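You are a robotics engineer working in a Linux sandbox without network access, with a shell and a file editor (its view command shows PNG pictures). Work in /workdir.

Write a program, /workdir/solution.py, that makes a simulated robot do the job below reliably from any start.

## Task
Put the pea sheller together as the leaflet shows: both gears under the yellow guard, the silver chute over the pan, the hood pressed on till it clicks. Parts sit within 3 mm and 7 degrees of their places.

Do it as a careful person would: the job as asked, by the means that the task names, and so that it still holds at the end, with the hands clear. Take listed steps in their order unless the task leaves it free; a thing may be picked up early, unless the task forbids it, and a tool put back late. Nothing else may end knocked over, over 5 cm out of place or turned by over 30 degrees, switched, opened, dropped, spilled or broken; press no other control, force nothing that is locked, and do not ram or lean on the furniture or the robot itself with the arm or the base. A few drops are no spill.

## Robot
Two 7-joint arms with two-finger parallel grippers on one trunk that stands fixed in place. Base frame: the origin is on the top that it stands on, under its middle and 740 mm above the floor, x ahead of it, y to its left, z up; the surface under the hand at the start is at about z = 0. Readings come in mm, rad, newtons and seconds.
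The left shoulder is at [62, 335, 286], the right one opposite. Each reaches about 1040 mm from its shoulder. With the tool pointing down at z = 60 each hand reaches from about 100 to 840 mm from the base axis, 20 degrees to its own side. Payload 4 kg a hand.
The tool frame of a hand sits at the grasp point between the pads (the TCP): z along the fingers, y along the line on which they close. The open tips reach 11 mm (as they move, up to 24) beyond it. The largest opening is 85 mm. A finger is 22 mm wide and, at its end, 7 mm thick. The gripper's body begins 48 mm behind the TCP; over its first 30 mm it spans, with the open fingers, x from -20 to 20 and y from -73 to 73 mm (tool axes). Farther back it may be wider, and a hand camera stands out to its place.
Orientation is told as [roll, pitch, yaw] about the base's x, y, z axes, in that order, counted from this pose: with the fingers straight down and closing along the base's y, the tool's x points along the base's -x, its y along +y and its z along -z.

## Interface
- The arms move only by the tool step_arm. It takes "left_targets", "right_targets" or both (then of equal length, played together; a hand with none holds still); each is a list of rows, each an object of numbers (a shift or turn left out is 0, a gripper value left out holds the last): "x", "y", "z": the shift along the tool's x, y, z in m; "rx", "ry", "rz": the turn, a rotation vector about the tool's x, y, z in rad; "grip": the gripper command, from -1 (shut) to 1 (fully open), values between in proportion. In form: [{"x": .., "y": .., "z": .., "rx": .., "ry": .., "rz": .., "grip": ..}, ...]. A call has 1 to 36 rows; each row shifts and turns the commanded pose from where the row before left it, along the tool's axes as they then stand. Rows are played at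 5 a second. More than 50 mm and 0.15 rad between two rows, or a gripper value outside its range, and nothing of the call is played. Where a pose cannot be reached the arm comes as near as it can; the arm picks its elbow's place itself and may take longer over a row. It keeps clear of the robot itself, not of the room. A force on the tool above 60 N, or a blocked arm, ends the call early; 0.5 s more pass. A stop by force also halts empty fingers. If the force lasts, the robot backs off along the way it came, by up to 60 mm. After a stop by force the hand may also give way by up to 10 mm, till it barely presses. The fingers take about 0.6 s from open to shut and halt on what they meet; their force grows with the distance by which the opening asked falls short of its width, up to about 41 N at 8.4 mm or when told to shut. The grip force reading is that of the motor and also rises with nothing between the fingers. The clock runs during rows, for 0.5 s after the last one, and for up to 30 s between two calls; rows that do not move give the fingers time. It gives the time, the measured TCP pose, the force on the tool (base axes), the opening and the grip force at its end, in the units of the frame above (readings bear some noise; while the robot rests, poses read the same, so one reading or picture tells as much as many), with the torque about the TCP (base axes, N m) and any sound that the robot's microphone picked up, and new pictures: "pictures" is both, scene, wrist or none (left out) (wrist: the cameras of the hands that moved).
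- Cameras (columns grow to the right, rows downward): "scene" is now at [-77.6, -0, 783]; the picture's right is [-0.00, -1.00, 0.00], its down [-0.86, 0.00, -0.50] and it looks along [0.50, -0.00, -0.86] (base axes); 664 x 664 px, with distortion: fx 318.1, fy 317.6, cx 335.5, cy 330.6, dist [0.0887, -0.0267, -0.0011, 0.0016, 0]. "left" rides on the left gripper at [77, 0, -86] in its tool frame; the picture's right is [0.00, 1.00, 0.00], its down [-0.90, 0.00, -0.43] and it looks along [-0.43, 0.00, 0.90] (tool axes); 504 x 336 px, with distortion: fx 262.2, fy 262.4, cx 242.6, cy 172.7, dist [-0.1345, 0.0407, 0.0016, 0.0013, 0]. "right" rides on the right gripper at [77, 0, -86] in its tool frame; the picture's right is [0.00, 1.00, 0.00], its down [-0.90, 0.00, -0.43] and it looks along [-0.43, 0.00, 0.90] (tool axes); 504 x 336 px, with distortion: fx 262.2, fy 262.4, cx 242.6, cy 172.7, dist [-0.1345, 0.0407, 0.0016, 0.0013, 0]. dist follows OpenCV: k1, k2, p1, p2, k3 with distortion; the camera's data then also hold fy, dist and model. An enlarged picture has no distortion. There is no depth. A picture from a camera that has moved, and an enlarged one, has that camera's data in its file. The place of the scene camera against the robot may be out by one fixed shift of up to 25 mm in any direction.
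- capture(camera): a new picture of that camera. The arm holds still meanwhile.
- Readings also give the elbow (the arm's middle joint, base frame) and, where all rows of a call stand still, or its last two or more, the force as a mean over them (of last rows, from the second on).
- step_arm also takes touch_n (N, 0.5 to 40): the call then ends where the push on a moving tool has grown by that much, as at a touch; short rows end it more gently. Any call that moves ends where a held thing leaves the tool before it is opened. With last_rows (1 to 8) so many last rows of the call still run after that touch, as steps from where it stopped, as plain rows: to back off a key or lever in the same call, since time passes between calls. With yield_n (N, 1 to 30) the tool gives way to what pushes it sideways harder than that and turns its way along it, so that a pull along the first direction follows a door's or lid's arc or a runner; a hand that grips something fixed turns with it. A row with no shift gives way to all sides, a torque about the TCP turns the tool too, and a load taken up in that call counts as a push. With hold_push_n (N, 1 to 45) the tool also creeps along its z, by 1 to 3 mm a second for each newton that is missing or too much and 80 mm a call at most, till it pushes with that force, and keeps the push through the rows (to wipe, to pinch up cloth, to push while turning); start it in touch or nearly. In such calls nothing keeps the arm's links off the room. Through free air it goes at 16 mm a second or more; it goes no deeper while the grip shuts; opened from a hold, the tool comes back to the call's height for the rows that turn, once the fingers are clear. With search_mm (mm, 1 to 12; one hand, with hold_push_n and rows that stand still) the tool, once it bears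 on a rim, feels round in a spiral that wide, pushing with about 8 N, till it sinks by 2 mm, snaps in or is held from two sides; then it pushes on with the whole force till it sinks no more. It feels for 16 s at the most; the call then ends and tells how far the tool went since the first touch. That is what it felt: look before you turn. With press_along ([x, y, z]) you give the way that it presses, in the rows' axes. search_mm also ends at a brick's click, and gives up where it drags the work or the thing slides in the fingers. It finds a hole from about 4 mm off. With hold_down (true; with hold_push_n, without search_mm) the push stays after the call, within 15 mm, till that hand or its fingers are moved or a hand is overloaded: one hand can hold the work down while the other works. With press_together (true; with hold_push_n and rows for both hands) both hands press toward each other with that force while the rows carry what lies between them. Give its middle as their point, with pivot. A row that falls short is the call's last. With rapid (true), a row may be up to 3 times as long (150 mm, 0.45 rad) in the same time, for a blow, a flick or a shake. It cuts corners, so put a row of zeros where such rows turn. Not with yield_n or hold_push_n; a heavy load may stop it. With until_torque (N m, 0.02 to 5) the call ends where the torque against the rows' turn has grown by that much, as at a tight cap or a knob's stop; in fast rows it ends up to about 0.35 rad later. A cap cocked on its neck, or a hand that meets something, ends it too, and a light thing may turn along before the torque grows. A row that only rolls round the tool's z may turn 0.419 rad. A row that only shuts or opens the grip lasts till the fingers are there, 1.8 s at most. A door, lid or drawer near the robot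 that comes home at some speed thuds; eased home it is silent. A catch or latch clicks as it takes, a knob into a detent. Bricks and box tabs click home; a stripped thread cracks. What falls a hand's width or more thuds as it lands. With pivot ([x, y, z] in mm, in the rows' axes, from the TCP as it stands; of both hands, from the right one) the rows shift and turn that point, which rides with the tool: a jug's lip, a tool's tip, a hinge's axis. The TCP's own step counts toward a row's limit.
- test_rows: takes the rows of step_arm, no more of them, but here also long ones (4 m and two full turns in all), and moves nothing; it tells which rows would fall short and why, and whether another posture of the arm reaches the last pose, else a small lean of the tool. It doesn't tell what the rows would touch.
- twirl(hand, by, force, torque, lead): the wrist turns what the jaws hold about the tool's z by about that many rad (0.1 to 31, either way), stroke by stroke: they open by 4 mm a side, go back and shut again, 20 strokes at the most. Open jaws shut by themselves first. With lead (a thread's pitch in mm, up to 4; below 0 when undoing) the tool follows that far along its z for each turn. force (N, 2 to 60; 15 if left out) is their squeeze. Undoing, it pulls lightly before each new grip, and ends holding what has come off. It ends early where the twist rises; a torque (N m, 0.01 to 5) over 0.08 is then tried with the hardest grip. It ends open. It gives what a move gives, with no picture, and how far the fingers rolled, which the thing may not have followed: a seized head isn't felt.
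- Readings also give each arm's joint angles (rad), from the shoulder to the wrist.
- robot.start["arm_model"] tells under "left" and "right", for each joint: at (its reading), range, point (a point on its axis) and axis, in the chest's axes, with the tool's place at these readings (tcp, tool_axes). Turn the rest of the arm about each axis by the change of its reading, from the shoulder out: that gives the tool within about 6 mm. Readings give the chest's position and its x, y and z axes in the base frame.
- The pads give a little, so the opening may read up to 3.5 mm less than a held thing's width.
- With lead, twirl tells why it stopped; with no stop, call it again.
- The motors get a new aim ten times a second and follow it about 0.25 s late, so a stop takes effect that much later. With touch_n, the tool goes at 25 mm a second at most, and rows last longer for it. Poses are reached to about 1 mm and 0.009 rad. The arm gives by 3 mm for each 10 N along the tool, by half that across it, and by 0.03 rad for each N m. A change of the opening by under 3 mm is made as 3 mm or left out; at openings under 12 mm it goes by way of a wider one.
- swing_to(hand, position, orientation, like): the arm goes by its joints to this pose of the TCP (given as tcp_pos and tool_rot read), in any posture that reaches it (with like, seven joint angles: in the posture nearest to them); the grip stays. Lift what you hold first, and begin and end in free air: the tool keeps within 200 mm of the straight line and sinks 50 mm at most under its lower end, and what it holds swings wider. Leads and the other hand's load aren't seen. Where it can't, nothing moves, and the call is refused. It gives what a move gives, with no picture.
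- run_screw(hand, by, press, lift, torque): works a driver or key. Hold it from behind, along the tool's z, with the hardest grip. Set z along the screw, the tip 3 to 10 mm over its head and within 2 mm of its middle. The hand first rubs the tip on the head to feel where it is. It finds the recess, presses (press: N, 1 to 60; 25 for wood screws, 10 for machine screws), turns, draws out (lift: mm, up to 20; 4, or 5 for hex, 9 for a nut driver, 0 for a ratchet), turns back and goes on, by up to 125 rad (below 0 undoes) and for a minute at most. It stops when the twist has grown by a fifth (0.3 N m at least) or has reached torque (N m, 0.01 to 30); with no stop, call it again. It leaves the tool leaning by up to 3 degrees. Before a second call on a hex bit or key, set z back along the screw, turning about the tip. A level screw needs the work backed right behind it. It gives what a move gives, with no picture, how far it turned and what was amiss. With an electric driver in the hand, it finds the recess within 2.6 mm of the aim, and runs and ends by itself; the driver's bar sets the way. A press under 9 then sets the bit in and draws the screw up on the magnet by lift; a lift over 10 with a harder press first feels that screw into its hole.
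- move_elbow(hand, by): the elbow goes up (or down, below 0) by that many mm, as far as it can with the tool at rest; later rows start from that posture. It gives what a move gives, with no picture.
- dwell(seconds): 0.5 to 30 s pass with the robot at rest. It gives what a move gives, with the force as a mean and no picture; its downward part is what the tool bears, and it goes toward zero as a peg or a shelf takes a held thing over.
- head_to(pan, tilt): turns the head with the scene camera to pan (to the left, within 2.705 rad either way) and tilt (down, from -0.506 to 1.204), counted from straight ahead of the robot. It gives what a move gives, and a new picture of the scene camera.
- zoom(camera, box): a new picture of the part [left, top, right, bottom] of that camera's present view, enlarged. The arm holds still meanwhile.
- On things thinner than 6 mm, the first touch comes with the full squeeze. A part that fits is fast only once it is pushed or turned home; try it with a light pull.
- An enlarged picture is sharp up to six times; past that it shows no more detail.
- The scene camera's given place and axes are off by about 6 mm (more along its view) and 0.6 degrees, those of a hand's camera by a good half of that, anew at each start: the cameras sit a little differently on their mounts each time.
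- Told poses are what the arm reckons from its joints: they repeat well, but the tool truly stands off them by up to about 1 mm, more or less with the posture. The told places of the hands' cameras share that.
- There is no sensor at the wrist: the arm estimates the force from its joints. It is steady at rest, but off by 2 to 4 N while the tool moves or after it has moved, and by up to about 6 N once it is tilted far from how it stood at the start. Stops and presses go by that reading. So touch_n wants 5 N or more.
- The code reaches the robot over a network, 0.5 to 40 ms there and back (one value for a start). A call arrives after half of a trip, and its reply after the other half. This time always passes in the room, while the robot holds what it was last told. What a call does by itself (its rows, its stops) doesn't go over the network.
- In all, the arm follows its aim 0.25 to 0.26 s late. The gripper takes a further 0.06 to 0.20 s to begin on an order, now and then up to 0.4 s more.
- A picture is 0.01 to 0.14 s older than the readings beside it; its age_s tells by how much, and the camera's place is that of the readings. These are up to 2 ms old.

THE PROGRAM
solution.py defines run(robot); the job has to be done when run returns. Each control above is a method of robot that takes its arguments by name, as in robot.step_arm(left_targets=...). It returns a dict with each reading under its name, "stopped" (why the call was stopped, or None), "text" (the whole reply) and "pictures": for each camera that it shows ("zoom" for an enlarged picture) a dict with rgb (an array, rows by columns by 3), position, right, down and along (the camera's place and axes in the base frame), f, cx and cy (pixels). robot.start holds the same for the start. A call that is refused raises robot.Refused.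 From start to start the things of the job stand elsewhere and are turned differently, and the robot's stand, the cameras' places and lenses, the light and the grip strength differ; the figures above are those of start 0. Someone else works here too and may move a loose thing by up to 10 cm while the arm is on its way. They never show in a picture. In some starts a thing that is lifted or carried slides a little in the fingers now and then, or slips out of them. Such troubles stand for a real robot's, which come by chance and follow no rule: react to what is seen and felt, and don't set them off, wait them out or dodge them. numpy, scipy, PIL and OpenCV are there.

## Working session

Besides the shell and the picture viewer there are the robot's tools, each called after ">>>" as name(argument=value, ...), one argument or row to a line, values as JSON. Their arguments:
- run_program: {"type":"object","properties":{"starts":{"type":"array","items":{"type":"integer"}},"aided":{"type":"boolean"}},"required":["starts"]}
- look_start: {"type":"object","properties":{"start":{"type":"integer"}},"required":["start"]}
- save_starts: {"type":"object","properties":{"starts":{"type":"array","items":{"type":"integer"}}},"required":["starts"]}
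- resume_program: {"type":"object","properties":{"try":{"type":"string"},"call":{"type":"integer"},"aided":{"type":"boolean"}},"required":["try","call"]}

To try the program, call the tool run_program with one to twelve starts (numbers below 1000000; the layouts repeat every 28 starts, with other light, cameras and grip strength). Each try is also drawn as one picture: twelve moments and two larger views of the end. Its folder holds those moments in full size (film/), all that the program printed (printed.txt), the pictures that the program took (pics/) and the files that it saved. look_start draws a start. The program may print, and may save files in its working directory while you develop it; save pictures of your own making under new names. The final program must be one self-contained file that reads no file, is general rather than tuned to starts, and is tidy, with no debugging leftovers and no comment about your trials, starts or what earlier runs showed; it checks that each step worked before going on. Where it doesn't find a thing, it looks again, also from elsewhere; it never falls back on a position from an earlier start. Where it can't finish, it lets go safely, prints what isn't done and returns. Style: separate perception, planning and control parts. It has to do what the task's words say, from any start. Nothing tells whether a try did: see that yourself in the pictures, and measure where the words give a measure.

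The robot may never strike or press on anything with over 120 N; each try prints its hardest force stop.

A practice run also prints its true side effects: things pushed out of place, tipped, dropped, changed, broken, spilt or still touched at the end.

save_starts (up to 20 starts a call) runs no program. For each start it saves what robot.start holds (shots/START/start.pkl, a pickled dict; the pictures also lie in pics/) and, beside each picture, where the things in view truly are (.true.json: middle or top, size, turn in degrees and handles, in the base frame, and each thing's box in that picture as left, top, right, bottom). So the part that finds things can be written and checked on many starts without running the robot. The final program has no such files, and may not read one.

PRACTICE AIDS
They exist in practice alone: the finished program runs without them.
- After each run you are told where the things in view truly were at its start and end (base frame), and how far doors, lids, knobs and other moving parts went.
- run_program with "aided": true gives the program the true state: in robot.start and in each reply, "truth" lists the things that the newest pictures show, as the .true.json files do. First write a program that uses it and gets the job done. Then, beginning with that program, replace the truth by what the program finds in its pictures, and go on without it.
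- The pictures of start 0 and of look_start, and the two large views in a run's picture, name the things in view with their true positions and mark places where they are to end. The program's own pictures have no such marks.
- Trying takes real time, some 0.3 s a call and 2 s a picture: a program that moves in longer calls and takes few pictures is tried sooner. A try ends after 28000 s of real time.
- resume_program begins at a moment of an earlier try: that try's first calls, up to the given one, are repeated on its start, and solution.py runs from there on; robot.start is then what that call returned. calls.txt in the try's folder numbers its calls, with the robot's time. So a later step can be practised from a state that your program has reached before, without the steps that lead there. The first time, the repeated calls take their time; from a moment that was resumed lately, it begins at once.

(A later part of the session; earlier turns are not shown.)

```bash
cd /workdir; for d in runs/049_*; do echo $d; grep "SWEEP\|PRINT\|locate_seated\|locate_held" $d/log.txt | cut -c13-170 | sed 's/.*locate_held.*slid/      slid/' | paste -s -d' ' | sed 's/ *slid/\n  slid/g' | cut -c1-200; done; python dev/t53.py 049 | head -9
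```

```text
runs/049_start263

  slid [ 0.73 -0.23 -0.7 ] [-0.04  0.66 -0.07] SWEEP hull chute right (0, 0) True 4 [ 0.2 -0.6  0.4]
  slid [ 0.32 -0.23  0.97] [0.08 3.53 0.16] SWEEP hull chute right (-0.4, 0) True 3 [-0.1 -0.9  0.1]
  slid [ 0.2   0.23 -0.04] [-0.04  0.15 -0.01] SWEEP hull chute right (0.4, 0) False 4 [ 0.4 -0.3 15.7]
  slid [-0.25 -0.07 -0.09] [-0.07 -0.23 -0.09] SWEEP hull chute right (0, 0) True 3 [ 0.4 -1.1  0.6]
  slid [ 0.07 -0.11 -0.1 ] [0.04 0.22 0.1 ] SWEEP hull chute right (1.4, 0) False 4 [ 0.5 -0.5 16.7]
  slid [-0.46  0.27  0.36] [-0.08 -0.09  0.01] SWEEP hull chute right (-0.2, 0) True 3 [ 0.4 -0.6 -0.1]
  slid [ 0.52 -0.15 -0.46] [ 0.05 -0.08  0.01] SWEEP hull chute right (-1.4, 0) False 4 [-0.2 -0.6 16.4]
  slid [ 0.02 -0.04  0.36] [-0.07 -0.03  0.01] SWEEP hull chute right (0, 0) False 4 [ 0.  -0.6 15.7]
  slid [-0.   -0.09 -0.03] [-0.   -0.01 -0.03]
  slid [0.29 0.3  0.42] [0.05 2.64 0.12]    locate_seated hull chute 0.82 shown 0.90 at [489.88  23.26 103.07] err [-0.12 -1.74  1.07] yaw -0.2 tilt 1.5/4 off [ 0.1  -1.24 -1.24] PRINT Setback: the fe
  slid [ 1.6  -0.13 -1.82] [0.31 0.94 0.27]    locate_seated feed chute 0.83 shown 0.93 at [489.66 -84.7  109.14] err [-0.34  0.3   2.14] yaw -0.0 tilt 3.3/4 off [ 0.1  -0.5  -0.15] PRINT The pea shel
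runs/049_start295

  slid [ 1.77 -0.33 -0.98] [ 0.35  0.55 -0.15] SWEEP hull chute right (0, 0) True 3 [ 0.3 -1.   0.3]
  slid [-0.56 -0.46 -0.01] [0.17 0.07 0.03] SWEEP hull chute right (-0.4, 0) True 3 [ 1.2 -0.8  0.6]
  slid [ 0.12  0.02 -0.13] [-0.05 -0.01  0.07] SWEEP hull chute right (0.4, 0) True 4 [ 0.5 -1.   0.4]
  slid [ 0.09  0.08 -0.01] [ 0.03 -0.14  0.01] SWEEP hull chute right (0, 0) True 3 [ 0.9 -0.8  0.7]
  slid [-0.1   0.39  0.14] [-0.01  0.04  0.06] SWEEP hull chute right (1.4, 0) False 4 [ 1.  -0.8 15.8]
  slid [ 0.27 -0.27 -0.19] [-0.01  0.12  0.05] SWEEP hull chute right (-0.2, 0) True 3 [ 0.3 -1.1  0.5]
  slid [-0.28 -0.11 -0.13] [ 0.11 -0.07 -0.07] SWEEP hull chute right (-1.4, 0) False 4 [ 0.1 -0.1 17.1]
  slid [0.33 0.11 0.22] [-0.09 -0.07 -0.01] SWEEP hull chute right (0, 0) True 3 [ 0.5 -0.7  0.5]
  slid [-0.18  0.15 -0.16] [ 0.04 -0.22 -0.02]    locate_seated hull chute 0.89 shown 0.91 at [490.36  24.4  103.2 ] err [-0.64 -0.6   1.2 ] yaw -0.0 tilt 2.8/4 off [ 0.57 -0.65 -0.86]
  slid [-0.08  0.63 -1.57] [ 0.08  0.06 -0.23] SWEEP feed chute right (0, 0) True 3 [-0.1 -0.1  1.4]
  slid [0.09 0.18 0.22] [-0.15  0.06  0.12] SWEEP feed chute right (-0.4, 0) True 3 [0.6 0.1 1.1]
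  slid [-0.07 -0.02 -0.03] [-0.03 -0.04 -0.07] SWEEP feed chute right (0.4, 0) True 3 [0.4 0.3 1.1]
  slid [-0.07 -0.05 -0.26] [-0.02 -0.15  0.04] SWEEP feed chute right (0, 0) True 3 [ 0.8 -0.1  1.3]
  slid [0.28 0.35 0.15] [0.09 0.14 0.01] SWEEP feed chute right (1.4, 0) False 4 [ 0.2 -0.  17.1]
  slid [-0.24  0.03  0.28] [-0.15 -0.09 -0.01] SWEEP feed chute right (-0.2, 0) True 3 [0.1 0.4 0.9]
  slid [ 0.08 -0.26 -0.22] [ 0.11 -0.09  0.01] SWEEP feed chute right (-1.4, 0) False 4 [ 0.2  0.1 17. ]
  slid [-0.12  0.29 -0.32] [0.01 0.14 0.02] SWEEP feed chute right (0, 0) True 3 [0.5 0.4 1.6]
  slid [ 0.19 -0.19  0.04] [-0.05  0.02  0.07]    locate_seated feed chute 0.82 shown 0.92 at [490.4  -84.56 108.78] err [0.4  0.44 1.78] yaw 0.1 tilt 3.0/4 off [ 0.29 -0.9  -0.22] PRINT The pea shell
runs/049_start309

  slid [-0.44  0.11 -0.89] [-0.01 -3.02  0.04] SWEEP hull chute right (0, 0) True 3 [-0.4  0.   0.6]
  slid [-0.11 -0.03  0.16] [ 0.08  0.07 -0.03] SWEEP hull chute right (-0.4, 0) True 3 [-0.3  0.3  0.4]
  slid [-0.01 -0.15 -0.03] [-0.05 -0.1   0.05] SWEEP hull chute right (0.4, 0) True 4 [ 0.5 -0.5  0.8]
  slid [-0.07  0.36  0.1 ] [ 0.06  0.22 -0.06] SWEEP hull chute right (0, 0) True 3 [-0.1 -0.1  0.8]
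  slid [-0.24 -0.35 -0.05] [ 0.01 -0.04  0.01] SWEEP hull chute right (1.4, 0) False 4 [ 0.9 -0.2 16.3]
  slid [ 0.16 -0.16  0.02] [-0.01  0.28  0.02] SWEEP hull chute right (-0.2, 0) True 3 [-0.2 -0.1  0.9]
  slid [ 0.08  0.12 -0.27] [ 0.08 -0.13 -0.03] SWEEP hull chute right (-1.4, 0) False 4 [-0.3  0.1 16.4]
  slid [0.11 0.38 0.05] [-0.27  0.47 -0.03] SWEEP hull chute right (0, 0) True 3 [0.5 0.5 0.6]
  slid [-0.21 -0.22  0.02] [ 0.03 -0.04  0.04]    locate_seated hull chute 0.92 shown 0.88 at [390.49  25.25 103.29] err [0.49 0.25 1.29] yaw -0.1 tilt 3.3/4 off [ 0.18  0.31 -0.9 ]
  slid [-1.64  0.23  1.49] [-0.26 -3.75  0.05] SWEEP feed chute left (0, 0) True 3 [0.3 0.3 0.2]
  slid [ 0.27 -0.2  -0.01] [-0.04 -0.05 -0.01] SWEEP feed chute left (-0.4, 0) True 3 [-0.1  0.2  0. ]
  slid [-0.01  0.29 -0.  ] [0.07 0.01 0.07] SWEEP feed chute left (0.4, 0) True 3 [-0.6  0.4  1.7]
  slid [-1.16 -0.43  0.43] [ 0.   -1.85 -0.08] SWEEP feed chute left (0, 0) True 3 [-0.2 -0.3  0.2]
  slid [0.13 0.29 0.2 ] [ 0.07 -0.01 -0.03] SWEEP feed chute left (1.4, 0) False 4 [ 0.3 -0.1 15.7]
  slid [ 0.11 -0.   -0.06] [-0.07  0.12  0.01] SWEEP feed chute left (-0.2, 0) True 3 [-0.6 -0.3  0.2]
  slid [-0.11  0.08  0.23] [-0.06  0.05 -0.01] SWEEP feed chute left (-1.4, 0) False 4 [ 0.1 -0.2 15.4]
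  slid [-0.07 -0.02 -0.18] [ 0.05 -0.21 -0.07] SWEEP feed chute left (0, 0) True 3 [-0.2 -0.2 -0.2]
  slid [ 0.26 -0.25 -0.16] [0.03 0.21 0.06]    locate_seated feed chute 0.78 shown 0.87 at [390.53 -84.1  108.18] err [0.53 0.9  1.18] yaw -0.0 tilt 3.4/4 off [ 0.29 -0.33 -0.98] PRINT The pea sheller
runs/049_start326

  slid [ 0.42 -0.01 -1.33] [-0.07  0.66  0.05] SWEEP hull chute right (0, 0) False 4 [ 0.4 -0.5 15.4]
  slid [-0.24  0.26  0.12] [-0.22 -0.74 -0.04] SWEEP hull chute right (-0.4, 0) True 3 [ 0.4 -0.7  1. ]
  slid [-0.23 -0.28 -0.13] [ 0.01  0.1  -0.05] SWEEP hull chute right (0.4, 0) True 3 [-0.  -1.   0.6]
  slid [0.1  0.28 0.3 ] [-0.13 -0.09  0.1 ] SWEEP hull chute right (0, 0) True 3 [ 0.2 -1.   0.1]
  slid [-0.14 -0.1  -0.26] [ 0.04  0.14 -0.01] SWEEP hull chute right (1.4, 0) False 4 [ 0.  -0.3 16.2]
  slid [ 0.44 -0.06 -0.26] [ 0.08 -0.09 -0.07] SWEEP hull chute right (-0.2, 0) True 3 [-0.2 -0.7  0.9]
  slid [-0.11  0.16  0.28] [-0.08  0.01  0.08] SWEEP hull chute right (-1.4, 0) False 4 [ 0.5 -0.4 15.9]
  slid [-0.3  -0.24 -0.04] [ 0.13 -0.42 -0.02] SWEEP hull chute right (0, 0) False 4 [ 0.9 -0.4 16.3]
  slid [0.16 0.39 0.02] [-0.12 -0.1  -0.02]    locate_seated hull chute 0.87 shown 0.90 at [489.23  23.75 103.57] err [-0.77 -1.25  1.57] yaw -0.2 tilt 2.5/4 off [-0.15 -0.61 -0.67]
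  slid [-0.9   0.11 -0.16] [-0.17  0.21  0.08] SWEEP feed chute left (0, 0) True 3 [ 0.2 -0.1  0.7]
  slid [-0.05 -0.28  0.1 ] [-0.11 -0.01 -0.01] SWEEP feed chute left (-0.4, 0) True 3 [0.2 0.5 1.1]
  slid [-0.11  0.36 -0.24] [ 0.03  0.02 -0.04] SWEEP feed chute left (0.4, 0) False 4 [ 0.9 -0.3 16.5]
  slid [ 0.01 -0.24 -0.01] [ 0.04 -0.02 -0.01] SWEEP feed chute left (0, 0) True 3 [0.4 0.1 0.9]
  slid [ 0.01  0.03 -0.02] [ 0.01 -0.1   0.08] SWEEP feed chute left (1.4, 0) False 4 [-0.3 -0.3 16.1]
  slid [0.26 0.25 0.22] [ 0.07 -0.19 -0.07] SWEEP feed chute left (-0.2, 0) True 3 [ 0.3 -0.3  0.7]
  slid [-0.21 -0.16 -0.21] [ 0.11 -0.07  0.04] SWEEP feed chute left (-1.4, 0) False 4 [ 0.3 -0.5 16.2]
  slid [-0.33  0.   -0.17] [-0.03  0.14  0.09] SWEEP feed chute left (0, 0) True 3 [0.1 0.  0.6]
  slid [-0.43  0.01 -0.03] [-0.07 -0.01 -0.02]    locate_seated feed chute 0.82 shown 0.89 at [489.54 -85.42 108.53] err [-0.46 -0.42  1.53] yaw -0.1 tilt 3.1/4 off [ 0.4  -1.08 -0.75] PRINT The pea s
56 e1 [-0.06  0.09] [0.49 0.49] e2 [0.09 0.03] [0.45 0.31] end [ 0.23 -0.29] [0.4  0.44]
corr e1,e2 [np.float64(-0.4), np.float64(-0.26)] e2,end [np.float64(0.18), np.float64(-0.02)] e1,end [np.float64(0.25), np.float64(0.05)]
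offset centre, half, sd [-0.25  0.66  0.3 ] nll 14.7
+e2 centre, half, sd [-0.05  0.8   0.49] nll 24.4
+e2/2 centre, half, sd [-0.17  0.63  0.25] nll 14.7
+end centre, half, sd [0.06 0.88 0.37] nll 16.6
+e1 centre, half, sd [-0.03  0.99  0.55] nll 22.4
-e1 centre, half, sd [0.02 0.86 0.46] nll 24.7
+e2+end centre, half, sd [-0.02  0.76  0.32] nll 16.0
```

```bash
cd /workdir; ls; wc -l src/*.py; grep -n "ease_in" -n src/*.py; cat dev/build.sh; cat dev/mockall.sh
```

```text
dev
pics
runs
shots
solution.py
src
start0
view
    17 src/00_head.py
   255 src/10_geometry.py
   292 src/20_kit.py
   700 src/30_perception.py
   787 src/40_planning.py
   236 src/50_control.py
   673 src/60_job.py
  2960 total
src/60_job.py:479:    def ease_in(self, arm, step, tool):
src/60_job.py:494:        depth, lower = step.mouth - step.seat[2], self.ease_in if step.throat else self.lower
# build.sh [debug [RESUME [LAST]]]
cd /workdir; cat src/*.py > solution.py
if [ -n "$1" ]; then printf "\nRESUME = ${2:-None}\nLAST = ${3:-None}\nDROPS = ${DROPS:-0}\nMISPLACE = ${MISPLACE:-0}\n" >> solution.py; cat dev/debug.py >> solution.py; fi
python -c "import ast;ast.parse(open('/workdir/solution.py').read())" && wc -l solution.py
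export OMP_NUM_THREADS=1 OPENBLAS_NUM_THREADS=1; cd /workdir/dev
(python mock.py "${1:-range(0,28,2)}" > /tmp/a.txt 2>&1 & python mock.py "${2:-range(1,28,2)}" > /tmp/b.txt 2>&1; wait); cat /tmp/a.txt /tmp/b.txt | sort -n -s -k1,1
```

```bash
cd /workdir; cat src/60_job.py | head -520
```

```text
# =============================================================================================
# The job
# =============================================================================================

class Stuck(Exception):
    """The job can't go on."""


class Mover:
    """Takes the hands from place to place, and notices when that fails."""

    def __init__(self, rig, planner):
        self.rig, self.planner = rig, planner
        self.fall = None        # where a part was last lost from the fingers

    def check_load(self, arm):
        if arm.load and (arm.emptied or arm.width < arm.load.width - 4.2):
            name, arm.load, self.fall = arm.load.kind.name, None, arm.tool[:3, 3]
            raise Setback(f'the {name} slipped out of the fingers')

    def follow(self, arm, path, stride=47):
        arrived = self.rig.travel(arm, path, stride)
        if self.rig.blocked:
            self.planner.leeway = -12
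        self.check_load(arm)
        if not arrived:
            raise Setback(f'the {arm.name} hand fell short of where it was sent')

    def try_going(self, arm, goals):
        """Go to the first of these poses to which there is a way; that pose, or None."""
        for goal in goals:
            path = self.planner.route(arm, goal)
            if path:
                self.follow(arm, path)
                return goal
        return None

    def go(self, arm, *goals):
        """Go to one of these poses, if need be by way of home; that pose."""
        goal = self.try_going(arm, goals)
        if goal is None and not arm.at_home:
            self.park(arm)
            goal = self.try_going(arm, goals)
        if goal is None:
            raise Setback(f'the {arm.name} hand has no clear way')
        return goal

    def park(self, arm):
        if arm.at_home:
            return
        path = self.planner.way_home(arm)
        if not path:
            raise Setback(f'the {arm.name} hand has no clear way home')
        self.follow(arm, path)
        self.rig.swing(arm, arm.home, arm.ready)
        self.check_load(arm)
        if not arm.at_home and self.try_going(arm, [arm.home]) is None:
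            raise Setback(f'the {arm.name} arm could not swing home')

    def clear_way_for(self, arm):
        for other in self.rig.arms:
            if other is not arm:
                self.park(other)

    def set_out(self, arm, path, opening):
        """Follow a path with the jaws at an opening. Where they have no room to move, the hand rises first."""
        self.clear_way_for(arm)
        if any(self.planner.hand_clearance(arm.tool, width, self.planner.bench.bodies()) < 3
               for width in np.linspace(arm.width, opening, 4)):
            self.follow(arm, path[:1])
        self.rig.open_to(arm, opening)
        self.follow(arm, path)


class Scout:
    """Finds out where things are, and keeps the bench's record of them true."""

    def __init__(self, mover, cameras, bench):
        self.mover, self.planner, self.arms = mover, mover.planner, mover.rig.arms
        self.cameras, self.bench = cameras, bench
        self.calibrated = []
        self.mirages = []       # the kind and the place of each sighting that a closer look disproved
        self.lots = np.random.default_rng(0)

    def in_reach(self, points):
        reach = np.min([np.linalg.norm(points[:, :2] - arm.chain.shoulder[:2], axis=1) for arm in self.arms], axis=0)
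        return (reach < 1080) & (points[:, 0] > -80)

    def overview(self):
        for arm in self.arms:
            self.mover.park(arm)
        return self.cameras.overview()

    def first_views(self):
        """The table as the head sees it, and then as each hand does from high above."""
        yield self.overview()
        for arm in self.arms:
            self.mover.clear_way_for(arm)
            ahead = np.array([450, .3 * arm.chain.shoulder[1], 0])
            if self.mover.try_going(arm, self.planner.lookouts(arm, ahead, 520, [(1.6, 0), (.4, 0)])) is not None:
                yield self.cameras.all_round(arm)

    def find_frame(self):
        for view in self.first_views():
            self.find_leaflet(view)
            for frame in discover(view, {FRAME: 1}, lambda kind, points: self.in_reach(points)):
                self.bench.frame = Body(FRAME.shape, planar(*frame.pose[:2, 3], yaw_of(frame.pose)))
                self.bench.ground += footprint(self.bench.frame)
                return True
        raise Setback('the frame is not in sight')

    def find_leaflet(self, view):
        at = discover_leaflet(view, self.in_reach)
        if at is not None:
            self.bench.loose = [thing for thing in self.bench.loose if thing.kind is not LEAFLET]
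            self.bench.loose.append(Thing(LEAFLET.shape, planar(*at[:2, 3], yaw_of(at)), 8, LEAFLET))

    def circle(self, arm, body, height, distance):
        """Take a hand round a body, halting at up to four sides; each time, the point at which its camera aims."""
        self.mover.clear_way_for(arm)
        for bearing, tilt in ((.5, 0), (1.6, .3), (2.7, -.2), (3.8, .1)):
            bearings = itertools.product((bearing, bearing - .35, bearing + .35), (tilt, tilt - .3, tilt + .3))
            middle = np.r_[body.pose[:2, 3], height]
            if self.mover.try_going(arm, self.planner.lookouts(arm, middle, distance, bearings)) is not None:
                yield middle

    def calibrate(self, arm):
        """Look at the frame from all sides, to learn where it is and how the hand's camera sits on its mount."""
        frame, views = self.bench.frame, []
        for middle in self.circle(arm, frame, 72, 290):
            views.append(self.cameras.close_up(arm, [middle], 135, but=frame))
            if not self.calibrated and len(views) == 1:
                seen = locate_near(views[0], FRAME, frame.pose, 50)
                if seen.score < SURE:
                    views.clear()
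                    continue
                correction = planar(*seen.pose[:2, 3], yaw_of(seen.pose)) @ inverse(frame.pose)
                for body in self.bench.bodies():
                    body.pose = correction @ body.pose
        spread = (2, 2, .3, .002, .002, .003) if self.calibrated else (6, 6, .3, .002, .002, .03)
        at, error, score = calibrate(views, frame.pose, spread) if len(views) > 1 else (None, None, 0)
        if score < SURE:
            raise Setback(f"the {arm.name} hand's camera could not be checked against the frame")
        self.cameras.errors[arm.name] = self.cameras.errors[arm.name] @ error
        if not self.calibrated:
            frame.pose = at
        arm.correct((frame.pose - at)[:3, 3])
        self.calibrated.append(arm)
        return True

    def correct_overview(self, view):
        """Correct the scene camera's pose by where it shows the frame."""
        frame = self.bench.frame.pose
        view.hiders += self.bench.seated
        seen = locate_near(view, FRAME, frame, 50)
        if seen.score > SURE - .15:
            error = inverse(view.camera) @ frame @ inverse(seen.pose) @ view.camera
            self.cameras.errors['scene'] = self.cameras.errors['scene'] @ error
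            view.camera = view.camera @ error
        view.hiders.append(Body(FRAME.shape, frame, 2))

    def take_stock(self, view):
        """Check the known things against a view, and look in it for those that are missing."""
        fixed, things, claims = view.hiders, list(self.bench.loose), []
        for thing in things:
            view.hiders = fixed + [other for other in things if other is not thing]
            level = thing.kind is not LEAFLET and not thing.astray
            seen = level and refine(view, thing.shape, thing.pose, lying_spread(thing.kind), 3)
            if seen and seen.shown > .6:
                self.bench.loose.remove(thing)
                if seen.score > SURE - .08:
                    claims.append((thing.kind, replace(seen, pose=thing.pose, score=seen.score + .08)))
        view.hiders = fixed + [Body(thing.shape, thing.pose, max(4, thing.blur)) for thing in self.bench.loose]
        for kinds in ((REST,), PARTS):
            self.look_for(view, kinds, claims=[claim for claim in claims if claim[0] in kinds])

    def look_for(self, view, kinds, **options):
        """Enter in the record the missing things of these kinds that a view shows on the table."""
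        def allowed(kind, points):
            fooled = sum(np.linalg.norm(points[:, :2] - spot[:2], axis=1) < 25
                         for other, spot in self.mirages if other is kind)
            return (fooled < 2) & self.in_reach(points) & ~self.bench.on_board(points)
        for thing in discover(view, {kind: self.bench.missing(kind) for kind in kinds}, allowed, **options):
            self.bench.add(thing.kind, thing.pose)

    def survey(self):
        view = self.overview()
        self.correct_overview(view)
        self.find_leaflet(view)
        self.take_stock(view)
        return view

    def search(self, view, kinds, looks):
        """Find the missing parts of these kinds, lying in any way: in an overview, and then with the hands'
        cameras, first at hidden places and where one fell."""
        grid = np.stack(np.meshgrid(np.arange(0, 1060, 30.), np.arange(-600, 500, 30.), 20.), axis=-1).reshape(-1, 3)
        grid = grid[self.in_reach(grid) & (self.bench.within_table(grid) > -110)]
        grid = grid[[min(body.clearance(point[None]) for body in view.hiders) > 0 for point in grid]]
        need = np.where(view.shows(grid), .1, 1)
        if self.mover.fall is not None:
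            need *= .05 + np.exp(-np.sum((grid - self.mover.fall)[:, :2] ** 2, axis=1) / 220 ** 2)
        for looks_left in range(looks, -1, -1):
            self.look_for(view, kinds, anyhow=True)
            if not any(self.bench.missing(kind) for kind in kinds):
                return
            if looks_left:
                arm, seen = self.go_looking(grid, need)
                need[seen] *= .15
                view = self.cameras.all_round(arm)
                view.hiders += [self.bench.frame, *self.bench.seated]
                self.take_stock(view)
        self.mirages.clear()

    def go_looking(self, grid, need):
        """Take a hand to where it sees the most of the points that need a look; the arm, and those points."""
        options, bodies = [], self.bench.bodies() + [Body(HEAD_POST, np.eye(4))] + [arm.foot for arm in self.arms]
        for arm, target in itertools.product(self.arms, thinned(grid[need > .5 * need.max()], 12)):
            for tool in self.planner.lookouts(arm, target, 330, [(.4, 0), (1.6, 0), (3.1, 0), (3.1, .6)]):
                local = apply(inverse(tool @ arm.mount), grid)
                seen = np.all(np.abs(local[:, :2]) < local[:, 2:] * (.75, .45), axis=1) & (local[:, 2] < 520)
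                if self.planner.strain(arm, tool) < np.inf and seen.any():
                    seen[seen] = in_sight(grid[seen], apply(tool, arm.mount[:3, 3]), bodies)
                    options.append((need[seen].sum(), arm, tool, seen))
        for _, arm, tool, seen in sorted(options, key=lambda option: -option[0]):
            self.mover.clear_way_for(arm)
            if self.mover.try_going(arm, [tool]) is not None:
                return arm, seen
        raise Setback('there is nowhere left to look from')

    def look_closely(self, arm, thing):
        """Find a thing exactly, from a hand that stands before it."""
        kind = thing.kind
        view = self.cameras.close_up(arm, apply(thing.pose, kind.shape.verts), 24, but=thing)
        if thing.astray:
            seen = locate(view, kind.shape, [thing.pose], 5, (2, 2, 1, .02, .02, .02))
        else:
            seen = locate_afresh(view, kind, thing.pose)
        if seen.score < SURE - .15 * thing.astray:
            self.doubt(arm, thing)
            raise Setback(f'the {kind.name} is not where it was seen')
        thing.pose = right_way_round(view, kind, seen).pose

    def check_grip(self, arm, also=()):
        """See how the part sits in the fingers; the view in which that was seen, with some other points."""
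        load = arm.load
        view = self.cameras.close_up(arm, np.vstack([apply(arm.held().pose, load.kind.shape.verts), *also]), 14)
        seen = locate_held(view, load.kind, arm.tool, load.grip)
        if seen.score < SURE - .1:
            raise Setback(f'the {load.kind.name} is not seen in the fingers')
        load.grip = inverse(arm.tool) @ seen.pose
        view.hiders.append(arm.held())
        return view

    def check_aim(self, arm, step):
        """See the held part and its seat in one picture, and correct the arm's reckoning by it."""
        frame = self.bench.frame
        seat = apply(frame.pose, step.seat)
        view = self.check_grip(arm, [seat + 45 * way for way in (X, -X, Y, -Y)])
        view.hiders.remove(frame)
        seen = refine(view, FRAME.shape, frame.pose, (1.5, 1.5, .4, .002, .002, .003), 2.6)
        if seen.shown > .1 and seen.score > SURE * ramp(seen.shown, .05, .3):
            arm.correct(seat - apply(seen.pose, step.seat))

    def face(self, arm, points, but=None):
        """Take a hand to where its camera sees the most of these points."""
        bodies, bearings = self.bench.bodies(but), itertools.product(np.arange(8) * np.pi / 4, (0, .35, -.35))
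        tools = self.planner.lookouts(arm, points.mean(0), 230, bearings)
        self.mover.clear_way_for(arm)
        self.mover.go(arm, *sorted(tools, key=lambda at: -in_sight(points, apply(at, arm.mount[:3, 3]), bodies).sum()))

    def inspect(self, thing):
        """Find a thing and its neighbours exactly, with whichever hand gets a view of them."""
        for arm in sorted(self.arms, key=lambda arm: abs(np.linalg.norm(thing.centre - arm.chain.shoulder) - 600)):
            try:
                self.face(arm, apply(thing.pose, thinned(thing.shape.points, 150)), but=thing)
            except Setback:
                continue
            self.look_closely(arm, thing)
            view = self.cameras.close_up(arm, [thing.centre], ELBOW_ROOM)
            for other in self.bench.loose:
                near = 0 < np.linalg.norm(other.centre - thing.centre) < ELBOW_ROOM
                if near and other.kind is not LEAFLET and not other.astray:
                    view.hiders.remove(other)
                    seen = locate_near(view, other.kind, other.pose, 10)
                    other.pose = seen.pose if seen.score > CLEAR else other.pose
                    view.hiders.append(other)
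            return

    def check_seat(self, arm, step):
        """Whether a part that was felt to go home is seen in its seat: from where the hand is, from a better place,
        or at last from all sides. The clearer sighting counts. A part that is caught elsewhere is loose again."""
        seat, shape = self.bench.seat(step), step.kind.shape
        seen = Sighting(seat)
        for from_here in (True, False):
            if not from_here:
                self.face(arm, apply(seat, thinned(shape.points, 150)))
            view = self.cameras.close_up(arm, apply(seat, shape.verts), 20)
            seen = max(seen, locate_seated(view, step.kind, seat), key=score_of)
            if self.bench.holds(step, seen.pose, 3.5) and seen.score > SURE - .08:
                self.bench.fill(step)
                return True
        if seen.score > SURE + .15:
            self.bench.add(step.kind, seen.pose, astray=True)
        else:
            self.hunt(arm, self.bench.frame, [step.kind])
        return bool(self.bench.sitter(step))

    def doubt(self, arm, thing):
        """Forget a thing that wasn't as it was seen. If it lay astray, or has misled before, look all round there."""
        again = any(kind is thing.kind and np.linalg.norm(spot - thing.centre) < 25 for kind, spot in self.mirages)
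        self.bench.loose.remove(thing)
        self.mirages.append((thing.kind, thing.centre))
        if again or thing.astray:
            self.hunt(arm, thing, [thing.kind])

    def hunt(self, arm, body, kinds):
        """Look from all sides for missing parts of these kinds, lying in any way round where a body is or was, and
        then whether the parts that only stand in a low rim have been knocked out of it."""
        centre, height = np.r_[body.pose[:2, 3], 72], 95 if body is self.bench.frame else body.centre[2]
        views = [self.cameras.in_detail(arm, middle, 140) for middle in self.circle(arm, body, height, 310)]
        if len(views) < 2:
            return
        for kind in kinds:
            self.fish(Dragnet(views, kind, centre, self.bench.bodies(), self.lots))
        for step in STEPS:
            thing = self.bench.sitter(step)
            if thing and step.kind in (PAN, GUARD):
                self.recheck(Dragnet(views, step.kind, centre, self.bench.bodies(thing), self.lots), step)

    def fish(self, net):
        """Enter in the record what a dragnet finds, which may have dropped into a seat or be caught above it."""
        steps = [step for step in STEPS if step.kind is net.kind and not self.bench.sitter(step)]
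        seen = net.haul([shifted(self.bench.seat(step), Z * height) for step in steps for height in range(0, 65, 4)])
        if seen.score > SURE + .05:
            filled = [step for step in steps if self.bench.holds(step, seen.pose)]
            if filled:
                self.bench.fill(filled[0])
            else:
                self.bench.add(net.kind, seen.pose, astray=not net.kind.lies_flat(seen.pose))

    def recheck(self, net, step):
        """Take a part off the record of seated ones if the views plainly show it elsewhere, or its seat empty."""
        home = net.fitted(step.kind.shape, self.bench.seat(step))
        if home.shown < .25 or (home.score > SURE and self.bench.holds(step, home.pose)):
            return
        seen = net.haul([home.pose])
        if seen.score > SURE + .1 and not self.bench.holds(step, seen.pose):
            self.bench.unseat(step, seen.pose)
        elif seen.score < SURE - .1:
            self.bench.seated.remove(self.bench.sitter(step))

    def track_down(self, kind):
        """Find a missing part about the frame or, failing that, anywhere on the table."""
        self.hunt(self.lots.choice(self.arms), self.bench.frame, [kind])
        if self.bench.missing(kind):
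            self.search(self.survey(), [kind], 10)


class Job:
    """Handles the parts, step by step."""

    def __init__(self, robot):
        self.rig = Rig(robot)
        self.arms = self.rig.arms
        self.bench = Bench(self.arms)
        self.planner = Planner(self.arms, self.bench, self.rig.reaches)
        self.mover = Mover(self.rig, self.planner)
        self.scout = Scout(self.mover, Cameras(self.rig, self.bench), self.bench)
        self.checked_fall = None

    def busy_arm(self):
        """The arm that is away from home, if one is."""
        return min(self.arms, key=lambda arm: arm.at_home)

    def approach(self, plan, things):
        """Bring a hand before one of these things and find it exactly; how 'plan' goes on from there, if at all."""
        for _ in range(4):
            transfer = plan(things)
            if transfer is None:
                return None
            arm, things = transfer.arm, [transfer.thing]
            self.mover.set_out(arm, transfer.path, transfer.opening)
            self.scout.look_closely(arm, transfer.thing)
            transfer = plan(things)
            if transfer and transfer.arm is arm and len(transfer.path) == 1:
                return transfer
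        return None

    def pick(self, transfer):
        arm, thing, grasp = transfer.arm, transfer.thing, transfer.grasp
        tool, width = thing.pose @ grasp.closing, grasp.pinch.width
        self.rig.open_to(arm, transfer.opening)
        self.mover.follow(arm, [backed(tool, LOOK_BACK - 15)], 30)
        if not self.rig.feel(arm, tool, 5, 8):
            self.give_up(transfer, f'the fingers touched something at the {thing.kind.name}')
        self.rig.set_jaws(arm, max(width - thing.kind.squeeze, .3))
        if not width - 4 < arm.width < width + 2.5:
            self.give_up(transfer, f'the fingers did not close on the {thing.kind.name}')
        self.bench.take(thing)
        arm.load = Load(thing.kind, inverse(grasp.held), width)
        self.mover.follow(arm, [shifted(arm.tool, shift) for shift in transfer.lift], 10)

    def give_up(self, transfer, reason):
        """Draw back from a grasp that has failed."""
        arm, thing = transfer.arm, transfer.thing
        self.rig.open_to(arm, transfer.opening)
        self.rig.travel(arm, [backed(thing.pose @ transfer.grasp.closing, LOOK_BACK)], 15)
        self.scout.doubt(arm, thing)
        raise Setback(reason)

    def release(self, arm, spare, *retreat):
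        """Open by that much, and go through these poses."""
        self.rig.set_jaws(arm, arm.load.width + spare)
        arm.load = None
        self.rig.travel(arm, list(retreat), 20)

    def lay_down(self, arm, spot):
        kind = arm.load.kind
        self.bench.taken.append(Thing(kind.shape, spot.rest, kind=kind))
        self.mover.go(arm, shifted(spot.release @ inverse(arm.load.grip), 25 * Z))
        with contextlib.suppress(Setback):
            self.scout.check_grip(arm)
        tool = spot.release @ inverse(arm.load.grip)
        if angle_between(tool, arm.tool) < .5 and height_of(tool, arm.load.width) > -5:
            self.mover.follow(arm, [shifted(tool, 15 * Z)], 20)
        lowest = min(apply(arm.held().pose, kind.shape.verts)[:, 2].min() + 1, height_of(arm.tool, arm.load.width) - 1)
        self.rig.feel(arm, shifted(arm.tool, -Z * lowest), 3, 7)
        self.mover.check_load(arm)
        self.release(arm, 20, backed(arm.tool, 30), shifted(backed(arm.tool, 30), 35 * Z))
        self.bench.add(kind, spot.rest)

    def put_back(self, arm):
        """Lay down what the hand holds, wherever there is room."""
        spot = self.planner.way_down(arm)
        if not spot:
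            self.mover.park(arm)
            spot = self.planner.way_down(arm)
        if not spot:
            raise Setback(f'there is no room to lay the {arm.load.kind.name} down')
        self.lay_down(arm, spot)

    def line_up(self, arm, step):
        """Hold the part right over its seat; the tool's pose when the part is seated."""
        hover = Z * (step.mouth + HOVER - step.seat[2])
        for _ in range(5):
            self.scout.check_aim(arm, step)
            held = inverse(arm.load.grip)
            target = min(self.planner.seat_poses(step), key=lambda at: angle_between(at @ held, arm.tool))
            if step.kind in (CRANK, PLAIN):
                roll = rotvec_of((target @ held)[:3, :3] @ arm.tool[:3, :3].T) @ target[:3, 0]
                target = target @ pose(rotation=turn(-X * roll))
            tool = target @ held
            if not self.planner.can_seat(arm, step, target, held, arm.load.width, 0):
                raise Setback(f'the {step.kind.name} sits badly in the fingers')
            if gap_between(shifted(tool, hover), arm.tool) < 5 and angle_between(tool, arm.tool) < .07:
                return tool
            self.mover.go(arm, shifted(tool, hover))
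        raise Setback(f"the {step.kind.name} won't keep still in the fingers")

    def lower(self, arm, step, tool):
        """Lower the part by feel; whether it got straight down to its seat. A part that only grazed a chamfer goes
        on at the second try, and one that bears on a rim is felt round."""
        def short():
            self.mover.check_load(arm)
            return arm.tool[2, 3] - tool[2, 3] - step.drop > 2.5

        def within(distance):
            return np.linalg.norm((arm.tool - tool)[:2, 3]) < distance
        bottom = shifted(tool, Z * (step.drop or -1))
        if not self.rig.feel(arm, bottom, 3.5, 11) and short():
            self.rig.feel(arm, bottom, 3.5, 11)
        for _ in range(2):
            if short() and within(2.5) and not step.drop:
                self.rig.probe(arm)
        return not short() and within(4.5)

    def ease_in(self, arm, step, tool):
        """Lower the part through a throat, where the aim is corrected for what the tool stands off it; whether it
        got down to its seat. The push stays light, as a firm one would turn it in the fingers and wedge it."""
        if not self.rig.feel(arm, shifted(tool, Z * (step.throat + 7)), 3, 8):
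            return False
        bottom = shifted(tool, (arm.aim - arm.tool)[:3, 3] * (.6, .6, 0) - Z)
        self.rig.feel(arm, shifted(bottom, Z * (step.throat + 4)), 2, 7)
        for _ in range(2):
            self.rig.feel(arm, bottom, 2, 7)
            self.mover.check_load(arm)
            if arm.tool[2, 3] - tool[2, 3] < 1.8:
                return True
        return False

    def insert(self, arm, step, target):
        depth, lower = step.mouth - step.seat[2], self.ease_in if step.throat else self.lower
        self.mover.go(arm, shifted(target @ inverse(arm.load.grip), Z * (depth + HOVER)))
        for offset in (0, -.4, .4, 0, -1, 1):
            tool = shifted(self.line_up(arm, step), self.bench.frame.pose[:3, 0] * offset)
            self.mover.follow(arm, [shifted(tool, Z * (depth + 4))], 8)
            if lower(arm, step, tool):
                return self.release(arm, 8, shifted(arm.tool, 15 * Z), shifted(arm.tool, max(depth + 35, 60) * Z))
            self.mover.follow(arm, [shifted(arm.tool, Z * (depth + HOVER - (arm.tool - tool)[2, 3]))], 10)
        raise Setback(f"the {step.kind.name} doesn't go down into its seat")

    def seat(self, step, transfer):
        self.rig.heard = ''
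        self.insert(transfer.arm, step, transfer.target)
        if not self.scout.check_seat(transfer.arm, step):
            raise Setback(f'the {step.kind.name} is not seen in its seat')

    def clear_round(self, thing):
        """Take a neighbour out of the way of a thing; whether there was one to take."""
        neighbours = [other for other in self.bench.loose if other is not thing and other.kind in PARTS
                      and np.linalg.norm(other.centre - thing.centre) < ELBOW_ROOM + other.shape.radius / 2]
        transfer = self.approach(functools.partial(self.planner.clearing, thing), neighbours)
        if transfer:
            self.pick(transfer)
            self.lay_down(transfer.arm, transfer.laying)
        return bool(transfer)

    def drag(self, thing):
```

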